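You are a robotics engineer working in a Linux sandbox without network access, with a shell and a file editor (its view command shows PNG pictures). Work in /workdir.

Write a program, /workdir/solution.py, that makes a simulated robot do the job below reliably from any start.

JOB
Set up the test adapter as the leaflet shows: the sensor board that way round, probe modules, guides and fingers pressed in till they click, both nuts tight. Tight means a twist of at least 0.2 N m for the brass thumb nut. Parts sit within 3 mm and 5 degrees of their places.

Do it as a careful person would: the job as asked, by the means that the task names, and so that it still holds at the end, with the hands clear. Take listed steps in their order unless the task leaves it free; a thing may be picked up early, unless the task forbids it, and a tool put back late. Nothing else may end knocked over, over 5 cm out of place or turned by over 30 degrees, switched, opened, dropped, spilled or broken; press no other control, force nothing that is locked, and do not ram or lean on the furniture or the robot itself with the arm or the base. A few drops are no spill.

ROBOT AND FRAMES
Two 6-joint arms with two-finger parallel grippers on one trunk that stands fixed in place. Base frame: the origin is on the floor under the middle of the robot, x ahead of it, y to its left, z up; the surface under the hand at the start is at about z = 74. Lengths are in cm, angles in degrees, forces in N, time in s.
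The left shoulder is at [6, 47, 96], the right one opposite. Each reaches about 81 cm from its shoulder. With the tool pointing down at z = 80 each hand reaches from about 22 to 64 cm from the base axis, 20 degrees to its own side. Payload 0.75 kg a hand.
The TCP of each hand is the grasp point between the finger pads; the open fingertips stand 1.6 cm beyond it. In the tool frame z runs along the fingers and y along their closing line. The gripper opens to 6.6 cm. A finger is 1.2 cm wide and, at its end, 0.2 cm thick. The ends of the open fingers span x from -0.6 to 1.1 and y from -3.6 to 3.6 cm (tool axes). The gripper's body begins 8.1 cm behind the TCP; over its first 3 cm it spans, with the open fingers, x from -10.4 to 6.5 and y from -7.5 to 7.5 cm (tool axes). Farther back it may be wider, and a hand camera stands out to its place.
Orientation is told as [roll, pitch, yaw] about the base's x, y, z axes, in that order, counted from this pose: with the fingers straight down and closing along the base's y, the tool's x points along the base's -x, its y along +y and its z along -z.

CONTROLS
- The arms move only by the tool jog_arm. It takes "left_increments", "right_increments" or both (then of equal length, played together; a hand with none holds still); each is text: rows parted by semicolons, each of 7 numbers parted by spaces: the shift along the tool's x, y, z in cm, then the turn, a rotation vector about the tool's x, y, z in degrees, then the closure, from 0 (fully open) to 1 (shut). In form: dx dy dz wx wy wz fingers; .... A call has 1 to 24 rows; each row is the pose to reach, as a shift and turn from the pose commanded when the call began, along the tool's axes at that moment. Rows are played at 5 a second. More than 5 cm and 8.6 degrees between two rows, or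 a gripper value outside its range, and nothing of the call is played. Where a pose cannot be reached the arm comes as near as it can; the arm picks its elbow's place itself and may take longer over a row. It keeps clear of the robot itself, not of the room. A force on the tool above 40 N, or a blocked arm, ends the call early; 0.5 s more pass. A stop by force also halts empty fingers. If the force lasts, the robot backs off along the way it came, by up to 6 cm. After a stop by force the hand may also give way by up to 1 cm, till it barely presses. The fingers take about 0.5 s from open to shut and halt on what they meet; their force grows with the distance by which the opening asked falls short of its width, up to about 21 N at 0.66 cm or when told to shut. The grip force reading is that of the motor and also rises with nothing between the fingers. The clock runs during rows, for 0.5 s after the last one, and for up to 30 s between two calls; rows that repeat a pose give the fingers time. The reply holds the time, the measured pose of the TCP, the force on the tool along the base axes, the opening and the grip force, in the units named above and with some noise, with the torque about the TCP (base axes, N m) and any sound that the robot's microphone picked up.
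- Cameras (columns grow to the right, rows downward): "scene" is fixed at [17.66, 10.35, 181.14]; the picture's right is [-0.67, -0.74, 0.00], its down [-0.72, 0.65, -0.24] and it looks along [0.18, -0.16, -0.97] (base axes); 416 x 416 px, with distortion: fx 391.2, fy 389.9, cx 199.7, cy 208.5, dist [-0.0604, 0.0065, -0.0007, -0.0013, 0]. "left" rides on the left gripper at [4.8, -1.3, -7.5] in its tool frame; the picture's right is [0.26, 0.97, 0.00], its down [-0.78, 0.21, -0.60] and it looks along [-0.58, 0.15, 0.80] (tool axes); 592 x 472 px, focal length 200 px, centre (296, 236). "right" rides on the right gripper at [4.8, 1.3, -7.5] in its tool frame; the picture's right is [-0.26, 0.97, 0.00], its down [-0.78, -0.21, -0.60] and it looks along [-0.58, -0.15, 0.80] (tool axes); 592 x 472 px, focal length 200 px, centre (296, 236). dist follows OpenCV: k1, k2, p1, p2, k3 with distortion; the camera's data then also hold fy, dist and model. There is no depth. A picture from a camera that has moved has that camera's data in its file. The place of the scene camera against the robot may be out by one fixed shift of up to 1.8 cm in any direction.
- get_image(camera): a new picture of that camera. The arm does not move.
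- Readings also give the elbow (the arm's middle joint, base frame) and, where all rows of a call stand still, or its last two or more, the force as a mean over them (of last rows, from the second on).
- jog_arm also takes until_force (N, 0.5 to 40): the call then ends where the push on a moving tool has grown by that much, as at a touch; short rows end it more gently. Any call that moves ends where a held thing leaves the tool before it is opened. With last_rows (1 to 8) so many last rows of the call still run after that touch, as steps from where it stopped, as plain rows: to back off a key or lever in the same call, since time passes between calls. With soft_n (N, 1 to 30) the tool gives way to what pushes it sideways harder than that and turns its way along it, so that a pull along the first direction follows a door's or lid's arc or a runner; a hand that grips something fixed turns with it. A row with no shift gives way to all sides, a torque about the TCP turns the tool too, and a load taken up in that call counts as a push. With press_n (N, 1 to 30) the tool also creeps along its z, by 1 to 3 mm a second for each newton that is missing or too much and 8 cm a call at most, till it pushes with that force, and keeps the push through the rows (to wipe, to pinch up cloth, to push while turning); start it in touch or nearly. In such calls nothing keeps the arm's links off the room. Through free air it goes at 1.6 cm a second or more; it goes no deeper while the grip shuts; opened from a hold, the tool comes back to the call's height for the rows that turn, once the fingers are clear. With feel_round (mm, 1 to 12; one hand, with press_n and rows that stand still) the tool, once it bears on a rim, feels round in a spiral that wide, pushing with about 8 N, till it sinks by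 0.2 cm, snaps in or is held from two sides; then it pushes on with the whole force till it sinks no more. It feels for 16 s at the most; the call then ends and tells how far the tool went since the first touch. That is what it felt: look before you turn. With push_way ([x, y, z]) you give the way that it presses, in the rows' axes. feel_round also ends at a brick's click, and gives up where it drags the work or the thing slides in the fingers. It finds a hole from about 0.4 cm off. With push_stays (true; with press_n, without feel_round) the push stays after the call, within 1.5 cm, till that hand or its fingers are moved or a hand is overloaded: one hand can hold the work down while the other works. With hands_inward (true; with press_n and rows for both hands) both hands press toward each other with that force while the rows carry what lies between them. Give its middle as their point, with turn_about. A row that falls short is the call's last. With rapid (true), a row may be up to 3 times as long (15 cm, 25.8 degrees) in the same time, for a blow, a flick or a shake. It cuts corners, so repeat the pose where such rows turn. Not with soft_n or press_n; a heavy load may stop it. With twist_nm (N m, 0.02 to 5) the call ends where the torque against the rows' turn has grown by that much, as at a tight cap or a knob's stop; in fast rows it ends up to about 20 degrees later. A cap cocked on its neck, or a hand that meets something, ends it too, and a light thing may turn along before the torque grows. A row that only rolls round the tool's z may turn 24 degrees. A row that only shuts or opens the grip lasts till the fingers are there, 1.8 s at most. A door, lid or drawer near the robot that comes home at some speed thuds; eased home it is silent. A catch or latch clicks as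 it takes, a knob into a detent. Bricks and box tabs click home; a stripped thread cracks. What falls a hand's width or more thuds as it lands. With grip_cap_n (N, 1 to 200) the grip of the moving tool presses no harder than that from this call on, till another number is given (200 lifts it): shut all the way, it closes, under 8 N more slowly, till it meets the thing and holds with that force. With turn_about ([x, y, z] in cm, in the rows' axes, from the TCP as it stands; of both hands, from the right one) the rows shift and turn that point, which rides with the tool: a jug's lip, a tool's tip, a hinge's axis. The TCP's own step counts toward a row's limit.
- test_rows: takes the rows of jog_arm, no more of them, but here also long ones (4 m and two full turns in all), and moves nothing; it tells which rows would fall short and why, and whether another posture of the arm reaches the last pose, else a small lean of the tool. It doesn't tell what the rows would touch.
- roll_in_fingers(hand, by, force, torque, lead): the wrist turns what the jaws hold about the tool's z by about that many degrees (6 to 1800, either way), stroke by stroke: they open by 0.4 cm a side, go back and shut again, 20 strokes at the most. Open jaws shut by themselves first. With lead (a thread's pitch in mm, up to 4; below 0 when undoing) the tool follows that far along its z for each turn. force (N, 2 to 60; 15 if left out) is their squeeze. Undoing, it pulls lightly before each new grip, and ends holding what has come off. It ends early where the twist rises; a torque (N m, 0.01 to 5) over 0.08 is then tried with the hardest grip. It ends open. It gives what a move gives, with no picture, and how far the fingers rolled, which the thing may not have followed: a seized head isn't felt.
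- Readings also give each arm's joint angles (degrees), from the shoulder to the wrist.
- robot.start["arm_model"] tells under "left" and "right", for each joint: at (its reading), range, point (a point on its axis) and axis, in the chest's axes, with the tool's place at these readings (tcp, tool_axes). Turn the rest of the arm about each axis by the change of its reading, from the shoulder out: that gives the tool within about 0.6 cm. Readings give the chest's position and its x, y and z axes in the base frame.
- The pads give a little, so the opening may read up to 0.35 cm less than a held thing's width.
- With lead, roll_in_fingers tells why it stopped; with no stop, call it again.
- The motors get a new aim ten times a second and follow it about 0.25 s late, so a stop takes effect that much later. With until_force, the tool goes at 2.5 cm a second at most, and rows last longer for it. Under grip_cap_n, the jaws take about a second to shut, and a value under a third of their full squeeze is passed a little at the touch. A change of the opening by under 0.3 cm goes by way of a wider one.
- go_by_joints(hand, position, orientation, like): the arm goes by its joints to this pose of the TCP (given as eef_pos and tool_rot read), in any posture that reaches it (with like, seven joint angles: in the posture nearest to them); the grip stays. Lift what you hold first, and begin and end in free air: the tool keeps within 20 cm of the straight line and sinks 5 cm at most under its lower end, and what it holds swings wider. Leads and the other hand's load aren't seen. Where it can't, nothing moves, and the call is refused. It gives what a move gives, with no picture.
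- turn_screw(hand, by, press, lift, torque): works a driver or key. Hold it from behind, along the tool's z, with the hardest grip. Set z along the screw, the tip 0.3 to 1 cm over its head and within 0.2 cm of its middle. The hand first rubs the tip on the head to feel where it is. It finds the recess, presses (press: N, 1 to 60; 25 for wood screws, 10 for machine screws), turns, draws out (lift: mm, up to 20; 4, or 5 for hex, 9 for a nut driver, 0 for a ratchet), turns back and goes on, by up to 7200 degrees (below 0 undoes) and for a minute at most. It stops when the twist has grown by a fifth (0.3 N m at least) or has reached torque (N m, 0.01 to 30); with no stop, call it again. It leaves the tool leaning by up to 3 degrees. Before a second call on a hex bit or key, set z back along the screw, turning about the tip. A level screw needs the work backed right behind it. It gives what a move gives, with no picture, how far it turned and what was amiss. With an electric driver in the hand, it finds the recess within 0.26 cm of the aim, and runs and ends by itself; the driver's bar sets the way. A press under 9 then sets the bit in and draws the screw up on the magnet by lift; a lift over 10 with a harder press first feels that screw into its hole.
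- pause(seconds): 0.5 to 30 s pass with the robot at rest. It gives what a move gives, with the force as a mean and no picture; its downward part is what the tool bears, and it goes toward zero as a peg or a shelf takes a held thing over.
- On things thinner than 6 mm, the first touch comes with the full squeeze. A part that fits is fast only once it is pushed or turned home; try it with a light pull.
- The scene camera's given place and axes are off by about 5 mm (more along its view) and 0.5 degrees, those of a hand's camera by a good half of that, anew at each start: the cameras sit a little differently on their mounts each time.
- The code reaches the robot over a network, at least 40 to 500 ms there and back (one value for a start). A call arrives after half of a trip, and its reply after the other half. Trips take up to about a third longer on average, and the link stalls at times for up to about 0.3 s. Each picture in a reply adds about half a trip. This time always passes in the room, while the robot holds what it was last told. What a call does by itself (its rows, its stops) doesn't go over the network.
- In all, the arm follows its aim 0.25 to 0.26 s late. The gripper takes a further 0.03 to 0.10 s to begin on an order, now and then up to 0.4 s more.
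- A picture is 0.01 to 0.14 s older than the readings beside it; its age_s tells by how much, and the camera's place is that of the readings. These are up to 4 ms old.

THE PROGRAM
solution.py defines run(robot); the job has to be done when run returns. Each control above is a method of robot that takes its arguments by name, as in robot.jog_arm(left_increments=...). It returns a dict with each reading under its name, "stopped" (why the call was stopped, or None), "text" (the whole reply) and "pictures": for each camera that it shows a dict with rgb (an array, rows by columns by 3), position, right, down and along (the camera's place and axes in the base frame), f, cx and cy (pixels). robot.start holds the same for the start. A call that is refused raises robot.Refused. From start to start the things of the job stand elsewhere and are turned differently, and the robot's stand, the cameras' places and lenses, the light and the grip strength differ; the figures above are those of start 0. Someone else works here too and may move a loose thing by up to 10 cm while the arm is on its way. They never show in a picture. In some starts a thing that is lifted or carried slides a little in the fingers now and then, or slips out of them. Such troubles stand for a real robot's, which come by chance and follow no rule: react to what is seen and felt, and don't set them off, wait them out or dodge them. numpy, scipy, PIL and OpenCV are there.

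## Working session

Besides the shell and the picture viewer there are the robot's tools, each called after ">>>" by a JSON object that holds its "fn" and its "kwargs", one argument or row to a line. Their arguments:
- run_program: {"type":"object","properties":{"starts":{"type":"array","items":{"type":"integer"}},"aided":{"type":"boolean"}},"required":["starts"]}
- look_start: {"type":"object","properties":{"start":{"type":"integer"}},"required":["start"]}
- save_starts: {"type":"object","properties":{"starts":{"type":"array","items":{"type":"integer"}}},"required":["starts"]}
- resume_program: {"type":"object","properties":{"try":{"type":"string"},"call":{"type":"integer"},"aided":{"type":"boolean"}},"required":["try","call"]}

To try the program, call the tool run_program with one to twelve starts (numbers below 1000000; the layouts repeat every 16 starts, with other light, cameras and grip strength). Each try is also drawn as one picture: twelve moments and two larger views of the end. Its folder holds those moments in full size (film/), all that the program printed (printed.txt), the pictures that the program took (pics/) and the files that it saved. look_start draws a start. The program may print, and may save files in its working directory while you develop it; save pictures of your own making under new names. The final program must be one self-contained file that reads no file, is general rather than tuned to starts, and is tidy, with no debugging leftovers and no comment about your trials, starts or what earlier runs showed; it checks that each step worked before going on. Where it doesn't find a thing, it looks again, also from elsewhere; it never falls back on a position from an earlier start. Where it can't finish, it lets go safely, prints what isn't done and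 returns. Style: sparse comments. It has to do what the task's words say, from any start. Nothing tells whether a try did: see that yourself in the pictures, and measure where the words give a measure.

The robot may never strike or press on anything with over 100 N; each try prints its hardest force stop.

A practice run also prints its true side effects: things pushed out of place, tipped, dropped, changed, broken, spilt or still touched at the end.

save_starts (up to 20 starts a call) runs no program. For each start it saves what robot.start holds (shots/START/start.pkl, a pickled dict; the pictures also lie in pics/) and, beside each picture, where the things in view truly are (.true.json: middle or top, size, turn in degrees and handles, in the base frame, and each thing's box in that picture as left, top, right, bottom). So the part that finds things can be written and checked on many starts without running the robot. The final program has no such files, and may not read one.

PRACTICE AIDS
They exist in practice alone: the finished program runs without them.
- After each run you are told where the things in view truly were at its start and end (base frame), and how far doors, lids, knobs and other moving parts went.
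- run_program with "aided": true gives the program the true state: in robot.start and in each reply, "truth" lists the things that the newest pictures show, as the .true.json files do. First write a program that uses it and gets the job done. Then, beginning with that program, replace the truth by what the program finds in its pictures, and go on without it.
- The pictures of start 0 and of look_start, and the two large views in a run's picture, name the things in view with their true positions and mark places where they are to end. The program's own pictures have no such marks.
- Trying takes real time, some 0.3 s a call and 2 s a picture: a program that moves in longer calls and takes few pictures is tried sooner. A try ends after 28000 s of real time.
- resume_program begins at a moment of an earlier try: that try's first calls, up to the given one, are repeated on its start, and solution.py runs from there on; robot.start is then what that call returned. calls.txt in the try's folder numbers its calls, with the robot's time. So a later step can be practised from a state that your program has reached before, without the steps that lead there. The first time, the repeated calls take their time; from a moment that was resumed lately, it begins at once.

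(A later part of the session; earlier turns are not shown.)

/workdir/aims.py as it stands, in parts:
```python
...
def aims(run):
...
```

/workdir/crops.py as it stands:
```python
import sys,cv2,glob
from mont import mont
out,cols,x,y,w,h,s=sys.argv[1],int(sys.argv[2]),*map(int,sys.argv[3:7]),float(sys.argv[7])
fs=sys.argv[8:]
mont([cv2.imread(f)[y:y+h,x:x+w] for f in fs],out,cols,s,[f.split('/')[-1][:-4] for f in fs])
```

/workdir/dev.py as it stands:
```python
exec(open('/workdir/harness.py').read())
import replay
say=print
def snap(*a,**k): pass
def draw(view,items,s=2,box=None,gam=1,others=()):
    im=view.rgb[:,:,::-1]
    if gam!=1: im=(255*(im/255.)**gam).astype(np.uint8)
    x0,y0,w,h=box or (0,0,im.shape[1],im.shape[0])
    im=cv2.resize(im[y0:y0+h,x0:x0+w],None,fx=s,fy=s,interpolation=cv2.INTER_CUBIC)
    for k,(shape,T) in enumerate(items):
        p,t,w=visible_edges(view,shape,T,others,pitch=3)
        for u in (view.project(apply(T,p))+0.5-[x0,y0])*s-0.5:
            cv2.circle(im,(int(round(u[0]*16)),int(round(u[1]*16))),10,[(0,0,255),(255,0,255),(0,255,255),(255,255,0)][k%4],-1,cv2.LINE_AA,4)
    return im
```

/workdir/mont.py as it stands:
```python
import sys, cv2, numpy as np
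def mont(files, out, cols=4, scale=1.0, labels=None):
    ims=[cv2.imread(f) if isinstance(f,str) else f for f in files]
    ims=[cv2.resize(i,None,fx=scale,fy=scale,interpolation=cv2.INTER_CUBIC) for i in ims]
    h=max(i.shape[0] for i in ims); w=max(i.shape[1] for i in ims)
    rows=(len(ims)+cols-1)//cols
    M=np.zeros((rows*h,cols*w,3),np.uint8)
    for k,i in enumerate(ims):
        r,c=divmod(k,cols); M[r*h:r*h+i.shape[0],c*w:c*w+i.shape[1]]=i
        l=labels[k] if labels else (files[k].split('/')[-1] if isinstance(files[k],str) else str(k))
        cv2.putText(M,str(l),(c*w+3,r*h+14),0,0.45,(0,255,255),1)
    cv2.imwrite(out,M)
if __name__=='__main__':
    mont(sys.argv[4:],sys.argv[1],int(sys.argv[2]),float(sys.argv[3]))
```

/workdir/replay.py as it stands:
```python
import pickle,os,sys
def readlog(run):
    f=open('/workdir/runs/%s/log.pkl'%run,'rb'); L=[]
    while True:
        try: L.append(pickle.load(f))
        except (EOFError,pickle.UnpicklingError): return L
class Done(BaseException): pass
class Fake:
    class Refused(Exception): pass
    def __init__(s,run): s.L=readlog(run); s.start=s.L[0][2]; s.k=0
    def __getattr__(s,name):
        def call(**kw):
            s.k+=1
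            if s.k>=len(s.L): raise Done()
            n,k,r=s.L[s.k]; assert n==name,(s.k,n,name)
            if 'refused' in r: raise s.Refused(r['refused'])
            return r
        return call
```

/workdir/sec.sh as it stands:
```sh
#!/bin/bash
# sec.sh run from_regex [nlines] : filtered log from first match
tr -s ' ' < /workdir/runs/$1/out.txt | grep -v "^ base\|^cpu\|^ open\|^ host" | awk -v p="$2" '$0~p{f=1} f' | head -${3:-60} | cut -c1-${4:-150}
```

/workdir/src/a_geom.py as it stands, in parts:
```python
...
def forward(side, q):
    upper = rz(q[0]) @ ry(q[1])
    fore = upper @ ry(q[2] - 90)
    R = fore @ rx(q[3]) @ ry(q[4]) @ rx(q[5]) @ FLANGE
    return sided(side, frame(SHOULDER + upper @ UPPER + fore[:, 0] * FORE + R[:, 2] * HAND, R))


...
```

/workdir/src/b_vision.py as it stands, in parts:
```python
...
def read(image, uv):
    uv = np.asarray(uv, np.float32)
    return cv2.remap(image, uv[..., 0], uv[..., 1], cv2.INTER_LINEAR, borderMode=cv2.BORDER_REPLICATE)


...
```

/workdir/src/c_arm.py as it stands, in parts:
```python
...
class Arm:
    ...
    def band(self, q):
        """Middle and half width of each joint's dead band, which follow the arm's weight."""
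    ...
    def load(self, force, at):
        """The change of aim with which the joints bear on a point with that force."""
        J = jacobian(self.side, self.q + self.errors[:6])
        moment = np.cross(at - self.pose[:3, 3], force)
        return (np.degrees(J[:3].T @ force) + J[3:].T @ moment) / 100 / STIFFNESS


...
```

```bash
cd /workdir; for r in 0 1 2 3; do echo start $r; grep -h "^grip\|reland" runs/035_start$r/out.txt | tr -s ' ' | awk '/reland/{printf "R(%s %s %s) ", $2=="["?$3:$2,$2=="["?$4:$3,$2=="["?$5:$4; next}{print}' | cut -c1-75 | head -22; done
```

```text
start 0
grip 1.56 of 1.70 [-0.13 -0.03 0.02 -0.14 0.18 0.24]
grip 1.58 of 1.70 [-0.19 -0.06 0.02 -0.05 0.23 0. ]
R(0.01 -0.18 -0.03) grip 0.49 of 0.60 [ 0.19 0.18 0.28 0.24 -0.4 -0.29]
R([-0.1 -0.1 -0.17) grip 0.50 of 0.60 [ 0.02 -0. 0.1 0.07 -0.09 -0.13]
grip 0.47 of 0.60 [ 0.03 0.08 0.14 0.09 -0.22 -0.17]
grip 0.52 of 0.60 [-0.07 0.03 -0.04 -0.06 0.29 -0.04]
grip 1.65 of 1.64 [ 0.02 -0.02 0.01 -0.01 0.09 -0.3 ]
R(0.24 0.07 0.2) grip 1.75 of 1.64 [ 0.03 -0.54 0.44 -0.5 -0.66 -0.3 ]
R(0.22 -0.1 0.28) grip 1.75 of 1.64 [ 0.1 -0.09 0.18 -0.82 -0.14 0.64]
R(0.28 0.07 0.25) grip 1.60 of 1.80 [ 0.03 -0.08 0.25 0.03 -0.01 0.17]
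grip 1.80 of 1.64 [-0.07 -0. 0.11 0.18 0.17 0.35]
R([-0.14 0.02 -0.02) grip 4.90 of 5.04 [-0.31 0.2 -0.16 0.05 0.82 0.42]
R([-0.2 0.08 -0.16) grip 3.25 of 3.39 [-0.02 -0.06 0.05 -0.24 0.27 0.4 ]
R([-0.08 0.02 -0.13) grip 3.27 of 3.39 [ 0.15 0.09 0.27 0.18 -0.07 -0.1 ]
R(0.13 0.15 0.09) grip 3.29 of 3.39 [ 0.01 -0.05 0.09 -0.13 -0.39 0.09]
grip 3.26 of 3.39 [ 0.07 0.06 0.17 0.11 -0.27 0.12]
R([-0.12 -0.2 -0.19) grip 3.32 of 3.39 [ 0.18 0.15 0.3 0.04 -0.2 0. ]
grip 3.25 of 3.39 [-0.13 -0.17 -0.03 -0.44 0.14 -0.21]
R([-0.11 -0.15 -0.23) grip 3.28 of 3.39 [ 0.05 0.04 0.12 -0.24 -0.05 0.05]
R([-0.26 -0.09 -0.25) grip 3.26 of 3.39 [ 0.22 0.1 0.14 0.19 -0.1 -0.09]
R(0.18 0.12 0.07) grip 1.08 of 1.20 [-0.05 0.08 0.06 0.06 0.2 0.2 ]
R([-0.03 -0.15 -0.1) grip 3.27 of 3.39 [-0.2 0.18 -0.1 0.48 0.13 -0.12]
start 1
R([-0.12 0.06 -0.07) grip 1.57 of 1.70 [-0.05 -0.05 0.05 -0.34 0.08 0.11]
grip 1.57 of 1.70 [-0.15 -0.06 -0.04 0.06 0.35 0.21]
R([-0.14 -0.2 -0.13) grip 0.51 of 0.60 [-0.02 0.15 0. -0.06 0.29 -0.01]
grip 0.48 of 0.60 [-0.05 -0.1 -0.04 -0.27 -0.12 0.11]
grip 0.52 of 0.60 [-0.28 -0.07 -0.21 -0.4 0.44 -0.19]
R(0. 0.09 -0.15) grip 0.48 of 0.60 [ 0.05 -0.03 0.13 -0.1 0. -0.08]
grip 0.50 of 0.60 [-0.05 0.06 -0.04 0.49 -0.05 -0.4 ]
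R([-0.01 -0.06 -0.13) grip 0.47 of 0.60 [ 0.01 0.02 0.09 0.01 -0.05 -0.06]
R([-0.07 -0.02 -0.14) grip 0.49 of 0.60 [-0.02 0.08 0.04 0.02 0.25 -0.14]
grip 1.58 of 1.64 [-0.1 0.01 -0.04 -0.05 0.09 -0.3 ]
R(0.2 0.07 0.25) grip 0.00 of 1.64 [ 0.03 0.04 0.28 0.11 -0.2 -0.14]
R(0.05 -0.05 0.15) grip 0.00 of 1.64 [ 0.12 0.03 0.27 0.38 -0.37 0.32]
grip 0.00 of 1.64 [ 0.05 -0. 0. 0.04 -0.32 -0.3 ]
grip 0.01 of 1.64 [0.06 0.01 0.12 0.06 0.04 0.04]
grip 0.00 of 1.64 [ 0.05 -0.01 0.03 -0.05 0.14 0.03]
R(0.12 0.06 0.11) grip 0.04 of 1.64 [ 0.02 0.14 0.24 0.35 -0.11 -0.12]
grip 0.00 of 1.64 [ 0.12 -0.03 0.26 0.04 -0.38 0.24]
start 2
R([-0.21 -0.02 -0.) grip 1.54 of 1.70 [-0.23 0.07 -0. -0.22 0.26 0.27]
R([-0.06 0.17 -0.11) grip 1.55 of 1.70 [ 0.06 0.08 -0.09 -0.37 -0.28 0.29]
R([-0.11 -0.19 -0.11) grip 0.51 of 0.60 [ 0.14 0.04 0.22 -0.1 -0.34 -0.1 ]
grip 0.50 of 0.60 [-0.06 0.04 0.02 0.11 0.07 0.18]
R(0.04 0.13 0.09) grip 0.49 of 0.60 [ 0.06 -0.05 -0.04 0.04 -0.25 -0.05]
grip 0.50 of 0.60 [ 0.09 0.1 0.06 0.07 -0.26 -0.15]
R(0.18 0.11 0.21) grip 1.59 of 1.64 [ 0.1 0.01 -0.02 0.17 -0.16 -0.03]
grip 1.67 of 1.64 [-0.11 0.17 -0.1 0.32 0.07 -0.1 ]
R([-0.25 0.19 -0.36) grip 1.61 of 1.64 [ 0.16 -0.08 0.16 0.07 -0.04 -0.24]
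R(0.08 -0.05 0.17) grip 4.92 of 5.04 [ 0.03 0.01 -0.11 0.02 -0.08 -0.22]
grip 4.89 of 5.04 [-0.07 -0.13 -0.07 -0.13 -0.07 0.02]
grip 3.26 of 3.39 [-0.02 -0.01 0.11 0.03 -0.26 -0.41]
grip 3.31 of 3.39 [-0.09 -0.18 -0.09 -0.37 -0.05 0.37]
R([-0.17 -0.15 -0.37) grip 3.27 of 3.39 [-0.01 0.13 0.11 -0.38 0.07 0.32]
R(0.06 0.1 0.09) grip 3.27 of 3.39 [ 0.12 -0.12 0.22 -0.25 -0.01 -0.32]
R([-0.53 -0.11 -0.11) grip 3.28 of 3.39 [-0.34 -0.16 -0.14 -0.3 0.61 -0.2 ]
R(0.07 -0.37 0.41) grip 3.26 of 3.39 [-0.17 0.13 -0.3 0.23 0.06 -0.28]
grip 2.50 of 3.39 [ 0. -0.21 0.02 -0.19 -0.11 -0.21]
R(0.07 -0.02 0.2) grip 2.42 of 3.39 [-0.02 -0.09 -0.06 0.03 0.06 -0.22]
R(0.1 0.01 0.11) grip 2.42 of 3.39 [-0.04 -0.22 -0.2 -0.38 0.12 -0.03]
grip 2.53 of 3.39 [-0.03 -0.15 0.05 -0.26 -0.06 0.02]
R(0.01 0.17 0.11) grip 2.42 of 3.39 [-0.07 -0.17 -0.17 -0.5 0.17 0.07]
start 3
grip 1.56 of 1.70 [-0.13 -0.11 0.06 -0.06 0.52 -0.16]
R([-0.33 -0.32 -0.37) grip 0.49 of 0.60 [-0.04 0.05 -0.04 -0.18 0.32 0.29]
R([0.08 0.14 0.01) grip 0.47 of 0.60 [ 0.16 -0.04 0.13 0.06 -0.38 -0.19]
R(0.06 0.06 -0.2) grip 0.48 of 0.60 [-0.05 0.03 0.06 -0.07 -0.08 -0.28]
R([-0.29 -0.04 -0.29) grip 0.48 of 0.60 [-0.03 -0.07 -0.13 -0.13 0.51 -0.03
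grip 0.48 of 0.60 [ 0.04 -0.02 -0.02 0.13 0.07 -0.04]
R([-0.11 -0.15 -0.09) grip 0.49 of 0.60 [-0.16 -0.04 -0.04 -0.31 0.14 -0.18
R([-0.12 -0.1 -0.05) grip 1.68 of 1.64 [-0.21 -0.22 -0.24 -0.48 0.39 0.07]
R([-0.22 -0.04 -0.1) grip 1.69 of 1.64 [-0. 0.2 0.1 0.2 -0.01 -0.21]
R(0.05 0.18 0.09) grip 1.61 of 1.64 [ 0.13 0.01 -0. -0.02 -0.11 0.21]
grip 4.90 of 5.04 [ 0.03 -0.03 0.03 0.42 -0.33 -0.24]
R(0.09 -0.16 0.19) grip 3.07 of 3.20 [-0.1 -0.07 -0.16 -0.17 -0.05 -0.03]
grip 3.27 of 3.39 [-0.17 -0.13 0.06 0.09 0.36 0.33]
grip 3.25 of 3.39 [ 0.09 -0.02 0.13 -0.22 -0.05 -0.29]
R([-0.24 -0.07 -0.17) grip 3.67 of 3.84 [-0.17 -0.12 -0.05 0.03 0.25 -0.23]
```

```bash
cd /workdir; ./sec.sh 035_start0 "===== guide" 400 150 | grep -v "^ held\|^go " | head -120
```

```text
===== guide [ 0. -6.84 2.6 ] attempt 0 call 471
plan guide direct 2.19 ('right', 69.6, 23)
sight guide share 0.82 n 162 tint 1.00 [ 0.06 -0.12 0.03 -0.01 -0.04 0.12]
 reland [-0.2 0.08 -0.16 0.16 0.43 0.33]
grip 3.25 of 3.39 [-0.02 -0.06 0.05 -0.24 0.27 0.4 ]
land 0 (0, 0) miss [-0.04 0.16] z 0.66 2.8 [ 0.1 -0.05 0.1 ]
 seen [-0.06 0.25 0.79] lean 5.8
land 1 (0, 0) miss [0.1 0.03] z 0.45 -1.9 [ 0.11 -0.12 0.26]
 push 4 0 [ 0.01 -0.01 0.13] -0.7
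 push 5 -4 [-0.17 -0.15 0.15] 2.1
 push 5 3 [ 0.04 -0.04 0.24] -0.6
 push 8 0 [-0.13 -0.11 0.14] 1.9
 seen [-0.07 -0.06 0.17] lean 1.3
land 2 (0, 0) miss [ 0.07 -0.07] z 0.19 2.0 [ 0.16 -0.26 0.13]
 push 4 0 [ 0.18 -0.01 0.14] 5.0
 push 5 -4 [ 0.1 -0.05 0.05] 7.6
 push 5 3 [ 0.17 -0.01 -0.25] 7.9
 seen [ 0.03 -0.22 -0.09] lean 1.9
land 3 (-0.1, 0) miss [-0.06 -0.2 ] z 0.22 -3.6 [ 0.32 0.19 -0.55]
 seen [-0.11 -0.31 0.26] lean 0.6
land 4 (0.1, 0) miss [-0.16 -0.15] z -0.10 9.7 [-0.1 0.44 -0.47]
 seen [ 0.08 -0.17 -0.08] lean 1.2
land 5 (0, 0.1) miss [0.17 0.25] z 0.50 -3.7 [ 0.21 -0.32 0.48]
 seen [-0.07 0.36 0.48] lean 0.2
land 6 (0, -0.1) miss [0.06 0.15] z 0.39 -2.4 [ 0.37 -0.21 0.31]
 push 4 0 [-0.03 0.02 0.36] 1.8
 push 5 -4 [-0.14 -0.09 0.36] 3.1
 push 5 3 [ 0.02 -0.12 0.52] 0.2
 push 8 0 [ 0.04 -0.22 0.43] 2.0
 seen [-0.04 -0.18 0.43] lean 0.5
land 7 (-0.2, 0) miss [ 0.28 -0.14] z 0.80 -1.4 [ 0.49 -0.8 0.01]
 seen [ 0.15 -0.06 0.83] lean 1.0
land 8 (0.2, 0) miss [-0.13 0.12] z 0.42 -1.8 [ 0.23 -0.17 0.35]
 seen [-0.02 0.15 0.44] lean 0.4
land 9 (0, 0.2) miss [ 0.01 -0.03] z 0.55 -0.7 [ 0.23 -0.17 0.14]
 push 4 0 [-0.13 0.11 0.41] 0.2
 push 5 -4 [-0.42 -0.22 0.36] 2.4
 push 5 3 [-0.08 -0.12 0.43] -0.3
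 push 8 0 [-0.13 -0.2 0.22] 4.4
 seen [-0.11 -0.15 0.21] lean 0.6
land 10 (0, -0.2) miss [-0.09 0.09] z 0.27 -2.9 [ 0.26 -0.21 -0.27]
 push 4 0 [-0.02 -0.15 0.23] -1.1
 push 5 -4 [-0.09 -0.19 0.21] 1.1
 push 5 3 [-0.06 -0.21 0.31] -0.2
 push 8 0 [-0.11 -0.27 0.33] 2.5
 seen [-0.14 -0.25 0.35] lean 0.7
HALT the guide does not go into its hole
===== guide [ 0. -6.84 2.6 ] attempt 1 call 536
put [-0.03 -0.06 -0.37 0. -0.05 0.17] [-3.7, -3.2, 11.5]
plan guide direct 1.41 ('right', 69.6, 23)
sight guide share 0.81 n 45 tint 1.00 [ 0.02 0.13 0.02 -0. -0. 3.54]
 reland [-0.08 0.02 -0.13 -0.07 0.08 0.22]
grip 3.27 of 3.39 [ 0.15 0.09 0.27 0.18 -0.07 -0.1 ]
land 0 (0, 0) miss [-0.09 0.03] z 0.49 -3.2 [-0.08 -0.12 0.3 ]
 seen [-0.15 -0. 0.51] lean 1.1
land 1 (0, 0) miss [0.08 0.02] z 0.52 -1.9 [0.13 0.04 0.27]
 push 4 0 [-0.15 -0.09 -0. ] -1.7
 push 5 -4 [-0.21 -0.17 0.04] 0.7
 push 5 3 [-0.05 -0.08 0.08] -1.8
 push 8 0 [-0.1 -0.1 -0.05] 1.1
 seen [-0.04 -0.06 -0.01] lean 0.2
land 2 (0, 0) miss [0.03 0.07] z 0.00 -3.8 [0.17 0.16 0.15]
 push 4 0 [-0.01 -0.02 -0.15] -2.8
 push 5 -4 [-0.05 -0.06 -0.2 ] -3.2
 push 5 3 [ 0.02 -0.03 -0.02] -2.1
 push 8 0 [-0.06 -0.08 -0.28] -1.4
 seen [-0.06 -0.11 -0.29] lean 0.2
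 bear 4 0 0.01 [20.9, 13.3, -3.0]
 bear 7 0 -0.01 [6.9, 4.0, -2.1]
 bear 10 0 0.00 [16.1, 9.9, 0.4]
 bear 13 0 0.00 [1.2, 2.1, 2.5]
 bear 13 5 -0.01 [4.1, -0.7, 1.5]
 bear 13 -5 -0.05 [6.5, 8.6, 3.0]
 bear 16 0 -0.09 [0.4, 1.2, 6.7]
 bear 16 8 -0.11 [0.2, -4.7, 6.7]
 << 581 jog_arm None heard: snap
 bear 16 -8 -0.14 [13.6, 15.5, 6.1]
 << 582 jog_arm None heard: pop
HALT the guide does not click
===== guide [ 0. -6.84 2.6 ] attempt 2 call 582
put [ 0.02 0.02 -0.07 0.32 -0.13 -0.07] [-1.0, -1.3, 7.7]
plan guide direct 1.41 ('right', 69.6, 23)
sight guide share 0.77 n 36 tint 1.00 [ 0.03 0.21 0.01 -0. 0. -1.74]
 reland [ 0.13 0.15 0.09 0.16 -0.09 0.24]
grip 3.29 of 3.39 [ 0.01 -0.05 0.09 -0.13 -0.39 0.09]
land 0 (0, 0) miss [-0.05 0.15] z 0.94 -2.6 [0.01 0.04 0.09]
 seen [-0.1 0.15 0.97] lean 0.9
land 1 (0, 0) miss [0.12 0.03] z 0.30 -2.0 [ 0.21 -0.08 0.19]
 push 4 0 [-0.09 -0.13 -0.33] -0.4
 seen [-0.07 -0.14 -0.31] lean 0.9
 bear 4 0 -0.02 [14.8, 8.4, -1.6]
 bear 7 0 0.01 [-7.4, -3.6, -3.1]
 bear 10 0 -0.03 [4.4, 2.1, 2.3]
 bear 13 0 -0.02 [12.9, 8.8, 4.2]
 << 613 jog_arm None heard: snap
 bear 13 5 -0.07 [7.1, 2.1, 1.8]
 << 614 jog_arm None heard: pop
HALT the guide does not click
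===== guide [ 0. -6.84 2.6 ] attempt 3 call 614
put [-0.03 -0.13 -0.07 -0.07 -0.2 0.09] [-6.9, -5.0, 5.4]
plan guide direct 1.41 ('right', 69.6, 23)
sight guide share 0.79 n 44 tint 1.00 [-0.01 0.15 0.01 -0. -0. -0.48]
grip 3.26 of 3.39 [ 0.07 0.06 0.17 0.11 -0.27 0.12]
land 0 (0, 0) miss [-0.02 0.13] z 0.75 -2.6 [0.02 0.27 0.14]
 seen [-0.09 0.09 0.77] lean 0.4
land 1 (0, 0) miss [-0. -0.1] z -0.19 -3.0 [ 0.06 0.16 -0.02]
 push 4 0 [-0.05 -0.11 -0.32] -3.8
 seen [ 0.03 -0.1 -0.35] lean 0.6
 bear 4 0 0.04 [12.2, 6.9, -1.4]
 << 640 jog_arm None heard: snap
 bear 7 0 -0.15 [5.7, 5.4, -1.5]
 << 641 jog_arm None heard: pop
HALT the guide does not click
===== guide [ 0. -6.84 2.6 ] attempt 4 call 641
put [-0.01 -0.08 -0.05 0.12 0.02 0.12] [0.8, 0.9, 4.7]
plan guide direct 1.41 ('right', 69.6, 23)
sight guide share 0.76 n 42 tint 1.00 [-0.05 0.1 0.01 -0. -0. 0.71]
 reland [-0.12 -0.2 -0.19 -0.43 0.3 -0.05]
grip 3.32 of 3.39 [ 0.18 0.15 0.3 0.04 -0.2 0. ]
land 0 (0, 0) miss [-0.2 0.17] z 0.47 2.2 [-0.21 0.5 -0.11]
```

```bash
cd /workdir; cat > t27.py <<'E'
exec(open('dev.py').read())
class A: pass
D=pickle.load(open('runs/%s/aims.pkl'%sys.argv[1],'rb'))
last={}
for n,side,k,q,Q,r in D:
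    a=A(); a.side=side; mid,half=Arm.band(a,q)
    if int(sys.argv[2])<=n<int(sys.argv[3]): print(n,side[0],len(Q),'q',q.round(1),'dq',(q-last.get(side,q))[[0,1,2,4]],'aim-q-mid',(Q[-1]-q-mid)[[0,1,2,4]],r[side+'_ft_force'], 'z %.2f'%forward(side,q)[2,3],r.get('heard') or '')
    last[side]=q
print(mid,half)
E
python3 t27.py 035_start0 478 500 | tr -s ' '; python3 t27.py 035_start0 628 643 | tr -s ' '
```

```text
478 r 5 q [ 10.3 27.1 113. 33.2 29.8 -76.6] dq [ 0.21 -1.41 -0.67 2.3 ] aim-q-mid [ 0.26 -0.84 -0.22 0.12] [-0.6, -1.0, -5.1] z 78.36 
479 r 6 q [ 10.2 28.7 113.6 36.1 27.9 -79.7] dq [-0.07 1.63 0.63 -1.91] aim-q-mid [-0.11 0.57 0.63 -0.37] [1.5, 0.7, 2.6] z 77.10 
480 r 4 q [ 10.2 28.7 114. 37.3 27.4 -80.8] dq [-0.08 -0.01 0.35 -0.57] aim-q-mid [-0.03 0.58 0.28 0.2 ] [2.6, 0.0, 5.8] z 77.05 
481 r 6 q [ 10.1 23.6 113.7 31.2 31.7 -74.2] dq [-0.04 -5.13 -0.26 4.39] aim-q-mid [-0.01 -0.79 -0.33 0.23] [-0.5, 0.2, -5.2] z 80.49 
483 r 20 q [ 30. 58.6 41.2 14.3 66.3 -49.2] dq [ 19.92 35.02 -72.5 34.56] aim-q-mid [ 0.23 0.55 0.03 -0.28] [-11.3, -6.5, 1.3] z 82.60 
485 r 5 q [ 30.1 57.5 43.4 15.6 63.4 -49. ] dq [ 0.1 -1.05 2.19 -2.95] aim-q-mid [ 0.21 -1.2 0.42 -0.18] [18.3, 9.4, -1.9] z 82.78 
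486 r 7 q [ 30. 57.4 46.4 16.2 60.6 -50.3] dq [-0.18 -0.1 2.93 -2.74] aim-q-mid [-0.17 0.99 -0.09 0.1 ] [2.3, 1.6, 2.8] z 81.41 
488 r 5 q [ 31.3 63.5 32. 9.9 72.3 -43.3] dq [ 1.36 6.06 -14.33 11.73] aim-q-mid [ 0.25 0.68 -0.34 0.09] [-15.2, -10.0, 0.8] z 81.93 
489 r 7 q [ 31.1 62.9 34.7 10.3 70.1 -44.3] dq [-0.21 -0.58 2.67 -2.26] aim-q-mid [-0.17 -0.99 0.88 -0.81] [4.7, 2.6, -1.9] z 81.17 
490 r 3 q [ 31.1 62.6 35.9 10.4 69.2 -44.6] dq [-0.05 -0.29 1.21 -0.92] aim-q-mid [-0.12 -0.13 0.04 0.26] [2.7, 2.4, -0.7] z 80.85 
491 r 3 q [ 31. 62.5 35.9 10.4 69.8 -44.6] dq [-0.05 -0.08 0.04 0.62] aim-q-mid [-0.07 0.24 0.36 0.29] [8.2, 5.3, 2.1] z 80.87 
492 r 3 q [ 31. 62.6 35.7 10.4 69.4 -44.6] dq [ 0. 0.07 -0.23 -0.41] aim-q-mid [-0.08 -0.09 0.12 -0.38] [0.8, 0.9, -0.6] z 80.96 
493 r 3 q [ 31. 62.5 36.1 10.4 69.5 -44.6] dq [ 0.02 -0.12 0.38 0.12] aim-q-mid [-0.09 0.56 0.22 0.07] [8.4, 5.8, 1.9] z 80.86 
495 r 5 q [ 31.5 62.9 34.1 9.7 72.5 -44. ] dq [ 0.44 0.4 -1.98 3.02] aim-q-mid [ 0.29 0.41 -1.08 0.61] [-9.2, -6.3, -2.3] z 81.34 
496 r 4 q [ 31.2 64.6 31.7 9.5 72.4 -44.4] dq [-0.25 1.68 -2.41 -0.09] aim-q-mid [-0.11 0.84 -0.21 -0.16] [-10.7, -6.9, 2.0] z 80.90 
497 r 3 q [ 31.2 64.9 31.2 9.4 72.6 -44.4] dq [-0.02 0.31 -0.53 0.15] aim-q-mid [-0.1 1.1 0.68 -0.17] [-5.4, -2.5, 5.0] z 80.85 
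498 r 3 q [ 31.2 65.2 30.7 9.5 73.1 -43.9] dq [-0.02 0.3 -0.48 0.53] aim-q-mid [-0.08 1.09 1.51 -0.04] [-0.2, 0.7, 7.6] z 80.77 
499 r 3 q [ 31.2 64.9 31.9 9.6 71.8 -43.8] dq [-0.02 -0.28 1.21 -1.34] aim-q-mid [-0.06 1.1 -0.15 0.21] [8.4, 5.8, 7.9] z 80.46 
[ 0. -0.1 -0.42 -0.01 -0.01 0. ] [0.13 0.17 0.4 0.15 0.19 0.14]
628 r 6 q [ 38.7 39.2 85.7 17.7 39.5 -48.6] dq [ 0.09 -4.06 -0.12 3.73] aim-q-mid [ 0.16 -1.03 -0.55 0.47] [0.1, 0.3, -4.8] z 79.54 
630 r 15 q [ 29.8 58.3 41.8 14.9 66. -51. ] dq [ -8.9 19.12 -43.88 26.49] aim-q-mid [ 0.06 1.11 -1.11 0.52] [-8.3, -4.8, 1.8] z 82.58 
632 r 5 q [ 30.2 60.2 38.9 14.7 67.2 -50.1] dq [ 0.43 1.81 -2.96 1.24] aim-q-mid [ 0.23 0.81 -0.63 0.48] [-15.1, -9.0, 0.5] z 82.25 
633 r 5 q [ 30. 59.8 41.2 15.3 65.3 -51.2] dq [-0.26 -0.38 2.33 -1.91] aim-q-mid [-0.04 -1.3 0.85 -0.75] [13.9, 9.3, -2.6] z 81.47 
635 r 5 q [ 30.2 61.3 37.9 14.4 67.8 -50.5] dq [ 0.19 1.52 -3.32 2.56] aim-q-mid [ 0.28 0.51 0.01 -0.22] [-15.1, -7.9, 1.0] z 81.51 
636 r 5 q [ 29.8 60.7 41.1 15.2 64.7 -51.6] dq [-0.35 -0.56 3.22 -3.17] aim-q-mid [ 0.08 -1.38 0.75 -0.54] [16.8, 9.9, -3.0] z 80.51 
637 r 3 q [ 29.9 60.7 41.4 15.1 64.6 -51.6] dq [ 0.08 -0.06 0.3 -0.09] aim-q-mid [-0. -0.75 0.81 -0.31] [-4.8, -2.5, -3.8] z 80.39 
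639 r 2 q [ 29.9 60.6 41.5 15.1 64.5 -51.6] dq [-0.01 -0.09 0.12 -0.06] aim-q-mid [ 0. -0.58 0.79 -0.1 ] [12.2, 6.9, -1.4] z 80.42 
640 r 2 q [ 29.9 60.4 42.2 15.1 63.8 -51.7] dq [ 0.04 -0.15 0.69 -0.74] aim-q-mid [-0.04 -0.01 0.37 0.75] [5.7, 5.4, -1.5] z 80.23 snap
641 r 2 q [ 29.9 60.5 42.1 15. 63.8 -51.7] dq [ 0.02 0.02 -0.09 0.04] aim-q-mid [-0.03 -1.04 0.75 -0.31] [2.8, 2.8, -2.6] z 80.25 pop
[ 0. -0.1 -0.42 -0.01 -0.01 0. ] [0.13 0.17 0.4 0.15 0.19 0.14]
```

```bash
cd /workdir; grep -n "CHECKPOINT s7" runs/035_start0/out.txt; awk '/CHECKPOINT s6/{f=1} /CHECKPOINT s7/{f=0} f' runs/035_start0/out.txt | tr -s ' ' | grep -v "^ base" | tail -42 | cut -c1-150; ./sec.sh 035_start0 "===== tall" 400 150 | grep -v "^ held\|^go " | head -70
```

```text
498:CHECKPOINT s7 call 418 t 713.3
plan short sleeve direct 2.41 ('left', 270, -22)
go left [47.42 10.49 79.88] floor 81.0 least 1.00 wanted 0.90 34
sight short sleeve share 0.71 n 28 tint 0.98 [ 0.11 0. -0.05 0.36 -1.36 -0.02]
grip 1.80 of 1.64 [-0.07 -0. 0.11 0.18 0.17 0.35]
 held 0.72 0.83 n 31 [-0.08 -0. 0.24 0. 0.1 -0. ] 1.8
go left [57.92 6.36 88.46] floor 83.5 least 1.14 wanted 1.00 28
 held 0.81 0.81 n 30 [-0.08 -0. 0.24 0. 0.22 -0.01] 1.8
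land 0 (0, 0) miss [ 0.11 -0.21] z 0.51 3.0 [ 0.02 0.44 -0.49]
 held 0.78 0.83 n 30 [-0.08 -0. 0.25 -0. 0.08 0.01] 1.8
 seen [-0.04 -0.24 0.48] lean 0.5
land 1 (0, 0) miss [ 0.14 -0.14] z 0.00 6.2 [-0.49 0.3 -0.05]
 held 0.80 0.79 n 25 [-0.09 0. 0.24 -0. 0.25 0. ] 1.8
 seen [-0.02 -0.18 0. ] lean 0.3
land 2 (0, 0) miss [0.07 0.1 ] z 0.08 7.2 [-0.74 0.2 0. ]
 held 0.80 0.82 n 25 [ 0.02 -0. 0.29 0. 0.8 -0.01] 1.78
 seen [0.09 0.04 0. ] lean 0.3
land 3 (-0.1, 0) miss [0.11 0.09] z -0.04 6.3 [-0.87 0.1 -0.2 ]
 held 0.77 0.79 n 24 [ 0.03 -0. 0.29 -0. 1.12 0. ] 1.78
 seen [0.04 0.08 0. ] lean 0.6
land 4 (0.1, 0) miss [ 0. -0.17] z -0.04 7.0 [-0.71 0.19 -0.35]
 held 0.76 0.80 n 24 [ 0.02 -0. 0.29 -0. 1.18 0. ] 1.78
 seen [-0.04 -0.21 0. ] lean 0.7
land 5 (0, 0.1) miss [-0.1 0.02] z -0.09 7.6 [-0.8 0.23 -0.06]
 held 0.76 0.80 n 24 [ 0.03 -0. 0.28 -0. 1.14 0.01] 1.78
 seen [-0.03 0.17 -0.07] lean 0.9
land 6 (0, -0.1) miss [0.05 0.03] z -0.02 5.9 [-0.61 0.34 -0.06]
 held 0.76 0.77 n 24 [ 0.03 -0. 0.29 -0. 1.26 0. ] 1.78
 seen [-0.02 -0.09 0. ] lean 0.6
land 7 (-0.2, 0) miss [-0.16 0.07] z -0.37 7.3 [-0.35 0.17 -0.01]
 held 0.81 0.81 n 26 [ 0.02 -0. 0.29 0. 0.9 -0.01] 1.78
 seen [-0.26 0.26 -0.34] lean 0.8
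 lower 6.47 [ 0.08 0.04 7.98 -1.22 -1.45 0.04] [-15.1, 11.1, 13.6]
 open [0.64 0.79 0.94 1.09]
 << 408 jog_arm None heard: thud
examine ['0.00', '0.00', '0.05', '0.06', '0.14', '0.27', '0.26', '0.23', '0.46', '0.43', '0.53', '0.61', '0.47'] 32 [ 0.02 0.01 7.37 4.98 3.78 -0. ] [
press left 1.34 -30 31
go left [59.52 6.17 89.46] floor 81.0 least 1.00 wanted 0.90 19
examine ['0.36', '0.36', '0.25', '0.16', '0.12', '0.12', '0.13', '0.09', '0.19', '0.17', '0.12', '0.18', '0.21'] 8 [-0.04 0.01 0.42 0.27 -0.08 0. ] []
 << 414 jog_arm stopped in row 5 (left hand): the force on the tool passed its limit at 40 N (the readings are from after the stop); the commanded pos
HALT the left arm was stopped on its way
===== short sleeve [0. 9.5 0. ] attempt 4 call 414
examine ['0.39', '0.36', '0.24', '0.24', '0.11', '0.11', '0.08', '0.13', '0.17', '0.10', '0.14', '0.22', '0.27'] 7 [-0.02 0.04 -0.08 -1.4 -0.32 0. ] [
===== tall sleeve [ 0. -9.5 2.6] attempt 0 call 984
plan tall sleeve direct 0.65 ('right', 0, 19)
sight tall sleeve share 0.58 n 28 tint 0.24 [ 0.17 0.14 0. 0. -0. 0. ]
 reland [ 0.2 0.22 0.15 0.29 -0.31 0.11]
grip 1.63 of 1.64 [-0.2 0.19 0.12 0.3 -0.19 0.14]
land 0 (0, 0) miss [-0.08 -0.2 ] z 0.59 -0.7 [-0. 0.22 -0.06]
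 seen [ 0.05 -0.19 0.58] lean 0.7
land 1 (0, 0) miss [0.26 0.02] z 0.16 2.9 [-0.15 -0.87 0.07]
 seen [0.18 0.17 0.19] lean 0.9
land 2 (0, 0) miss [-0.14 -0.12] z -0.64 2.6 [-0.1 -0.08 0.11]
 seen [-0.07 -0.16 -0.71] lean 0.2
 lower 3.84 [-0.08 -0.15 3.71 0.05 -0.28 -0.03] [0.9, 0.4, 3.3]
 lower 2.60 [-0.09 -0.09 2.59 0.19 -0.29 -0.27] [-1.7, -2.0, 2.5]
 lower 1.35 [-0.09 -0.07 1.35 -0.02 -0.08 -0.08] [0.1, 0.4, 3.6]
 lower 0.10 [-0.06 -0.06 0.19 0.03 -0.05 -0.19] [1.7, 0.9, 5.4]
examine ['0.56', '0.53', '0.53', '0.59', '0.25', '0.29', '0.29', '0.31', '0.35', '0.37'] 16 [ 0.01 -0.05 0.06 -0.1 0.77 0. ] []
CHECKPOINT s12 call 1013 t 1586.8
===== tall sleeve [0. 9.5 2.6] attempt 0 call 1013
plan tall sleeve direct 0.81 ('left', 0, 31)
sight tall sleeve share 0.49 n 25 tint 0.03 [0.26 0.02 0.01 0.01 0. 0. ]
HALT the tall sleeve is not where it was
===== tall sleeve [0. 9.5 2.6] attempt 1 call 1018
 cand tall sleeve 0 [44.21 0.1 74. ] score 0.93 share 0.85 n 22
 cand tall sleeve 1 [43.78 -1.68 74.82] score 0.93 share 0.35 n 12
 cand tall sleeve 1 [58.62 10.29 74.82] score 0.90 share 0.82 n 4
 cand tall sleeve 1 [ 53.54 -13.11 77. ] score 0.84 share 0.39 n 6
 cand tall sleeve 1 [ 55.37 -13.84 79.6 ] score 0.83 share 0.52 n 10
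 cand tall sleeve 1 [53.87 6.89 77. ] score 0.79 share 0.43 n 5
 cand tall sleeve 1 [ 55.07 -12. 79.6 ] score 0.79 share 0.41 n 8
plan tall sleeve direct 0.81 ('left', 0, 31)
sight tall sleeve share 0.52 n 26 tint 0.00 [-0.02 0.02 0. -0. -0. 0. ]
HALT the tall sleeve is not where it was
===== tall sleeve [0. 9.5 2.6] attempt 2 call 1026
 cand tall sleeve 1 [44.45 0.75 74.82] score 0.93 share 0.29 n 8
 cand tall sleeve 0 [44.19 0.1 74. ] score 0.91 share 0.84 n 22
 cand tall sleeve 1 [54.65 6.84 77. ] score 0.91 share 0.53 n 8
 cand tall sleeve 1 [ 54.84 -11.87 77. ] score 0.84 share 0.33 n 5
 cand tall sleeve 1 [ 55.47 -13.94 79.6 ] score 0.83 share 0.51 n 10
 cand tall sleeve 1 [ 56.76 -14.21 79.6 ] score 0.79 share 0.31 n 5
 cand tall sleeve 1 [ 54.66 -14.26 77. ] score 0.79 share 0.33 n 5
plan tall sleeve direct 0.81 ('left', 0, 31)
sight tall sleeve share 0.48 n 25 tint 0.04 [ 0.01 -0.05 0. -0. -0. 0. ]
HALT the tall sleeve is not where it was
===== tall sleeve [0. 9.5 2.6] attempt 3 call 1034
 cand tall sleeve 1 [44.75 0.76 74.82] score 0.93 share 0.32 n 9
 cand tall sleeve 0 [44.22 0.11 74. ] score 0.93 share 0.87 n 23
 cand tall sleeve 1 [ 54.06 -12.18 77. ] score 0.85 share 0.20 n 3
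 cand tall sleeve 1 [53.64 6.5 77. ] score 0.84 share 0.40 n 7
 cand tall sleeve 1 [ 55.2 -13.61 79.6 ] score 0.83 share 0.46 n 9
 cand tall sleeve 1 [ 54.38 -10.83 77. ] score 0.79 share 0.34 n 6
 cand tall sleeve 1 [ 55.24 -12.04 79.6 ] score 0.79 share 0.43 n 9
plan tall sleeve direct 0.81 ('left', 0, 31)
sight tall sleeve share 0.48 n 24 tint 0.00 [-0.01 -0.01 0.01 -0. -0. 0. ]
HALT the tall sleeve is not where it was
===== tall sleeve [0. 9.5 2.6] attempt 4 call 1042
 cand tall sleeve 1 [44.7 -2.12 74.82] score 0.94 share 0.30 n 10
 cand tall sleeve 0 [44.16 0.11 74. ] score 0.92 share 0.84 n 22
 cand tall sleeve 1 [ 54.38 -12.01 77. ] score 0.84 share 0.27 n 4
 cand tall sleeve 1 [ 55.2 -13.77 79.6 ] score 0.83 share 0.45 n 9
 cand tall sleeve 1 [53.73 6.69 77. ] score 0.81 share 0.44 n 7
 cand tall sleeve 1 [ 55.19 -12.15 79.6 ] score 0.79 share 0.43 n 9
 cand tall sleeve 1 [53.43 0.08 77. ] score 0.79 share 0.41 n 8
plan tall sleeve direct 0.81 ('left', 0, 31)
sight tall sleeve share 0.48 n 25 tint 0.01 [ 0.03 -0.02 0. -0. -0. 0. ]
HALT the tall sleeve is not where it was
===== tall sleeve [0. 9.5 2.6] attempt 5 call 1050
 cand tall sleeve 1 [43.4 -1.13 74.82] score 0.92 share 0.25 n 7
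 cand tall sleeve 0 [44.2 0.08 74. ] score 0.91 share 0.83 n 22
 cand tall sleeve 1 [ 54.08 -12.37 77. ] score 0.85 share 0.24 n 4
 cand tall sleeve 1 [ 55.26 -13.74 79.6 ] score 0.83 share 0.53 n 10
```

```bash
cd /workdir; d=runs/035_start0/s; ls $d | grep -n "sight\|examine" | tail -32 | tr '\n' ' '; echo;  ls runs/035_start1/s | grep "sight\|spot" | tr '\n' ' '
```

```text
110:109_sight.jpg 119:118_examine.jpg 120:119_examine.jpg 121:120_examine.jpg 122:121_examine.jpg 123:122_examine.jpg 124:123_examine.jpg 125:124_sight.jpg 141:140_sight.jpg 149:148_sight.jpg 156:155_sight.jpg 163:162_sight.jpg 179:178_sight.jpg 195:194_sight.jpg 211:210_sight.jpg 217:216_examine.jpg 218:217_sight.jpg 221:220_sight.jpg 226:225_examine.jpg 227:226_sight.jpg 232:231_examine.jpg 233:232_sight.jpg 239:238_examine.jpg 240:239_sight.jpg 242:241_sight.jpg 244:243_sight.jpg 246:245_sight.jpg 248:247_sight.jpg 250:249_sight.jpg 252:251_sight.jpg 254:253_sight.jpg 256:255_sight.jpg 
001_spot.jpg 002_spot.jpg 003_spot.jpg 004_spot.jpg 005_spot.jpg 006_spot.jpg 007_spot.jpg 008_spot.jpg 009_spot.jpg 010_spot.jpg 011_spot.jpg 012_spot.jpg 013_spot.jpg 014_spot.jpg 015_spot.jpg 016_spot.jpg 017_spot.jpg 018_spot.jpg 019_sight.jpg 025_sight.jpg 031_sight.jpg 047_sight.jpg 063_sight.jpg 070_sight.jpg 085_sight.jpg 101_sight.jpg 107_sight.jpg 117_sight.jpg 133_spot.jpg 134_sight.jpg 135_sight.jpg 136_sight.jpg 137_sight.jpg 138_sight.jpg 139_sight.jpg 140_sight.jpg 
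```

```bash
cd /workdir; d=runs/035_start0/s; e=runs/035_start1/s; python3 crops.py v/a.png 4 380 120 440 440 0.95 $d/118* $d/120* $d/232* $d/238* $d/239* $d/240* $e/117* $e/133*; grep "found\|cand.*sleeve" runs/035_start1/out.txt | tr -s ' ' | head -50
```

```text
found base [57.58 -4.74 76.2 ] 1.5
found leaflet [68.5 4.98 74. ] 3.0
found tray [ 46.96 -34.56 74. ] -37.8
found finger stand [ 67.18 -27.6 74. ] -12.0
found carrier [42.64 25.68 75.2 ] 21.0
found bar [58.3 30.48 75.2 ] 18.9
found nut [ 66.13 -43.56 74. ] 0.0
found nut [ 64.08 -38.33 74. ] 0.0
 cand short sleeve 0 [43.01 -0.41 74. ] score 0.92 share 0.75 n 16
 cand short sleeve 0 [ 43.8 -13.1 74. ] score 0.69 share 0.54 n 12
found short sleeve [43.17 -0.76 73.99] -0.0
 cand short sleeve 0 [ 43.8 -13.1 74. ] score 0.69 share 0.54 n 12
found short sleeve [ 43.74 -13.16 74. ] -0.0
 cand tall sleeve 0 [44.31 3.71 74. ] score 1.00 share 0.75 n 19
found tall sleeve [44.25 3.71 74.01] -0.0
found sensor board [51.3 28.56 75.24] 18.1
 cand tall sleeve 0 [ 32.6 -17.66 74. ] score 0.55 share 0.00 n 0
 cand tall sleeve 0 [42.75 -5.5 74. ] score 0.55 share 0.00 n 0
 cand tall sleeve 0 [58. 10.19 74. ] score 0.91 share 0.39 n 10
found tall sleeve [58.23 10.01 74. ] 0.0
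 cand short sleeve 1 [ 53.9 -30.86 75.95] score 0.84 share 0.43 n 10
 cand short sleeve 1 [ 47.01 -24.84 75.95] score 0.83 share 0.38 n 10
 cand short sleeve 0 [ 54.52 -30.04 75.13] score 0.83 share 0.35 n 7
 cand short sleeve 0 [ 47.78 -25.21 75.13] score 0.81 share 0.30 n 7
 cand short sleeve 1 [ 52.36 -31.74 75.95] score 0.75 share 0.14 n 2
 cand short sleeve 1 [ 53.78 -29.68 75.95] score 0.75 share 0.21 n 5
 cand short sleeve 1 [ 50.95 -34.53 75.95] score 0.75 share 0.18 n 3
```

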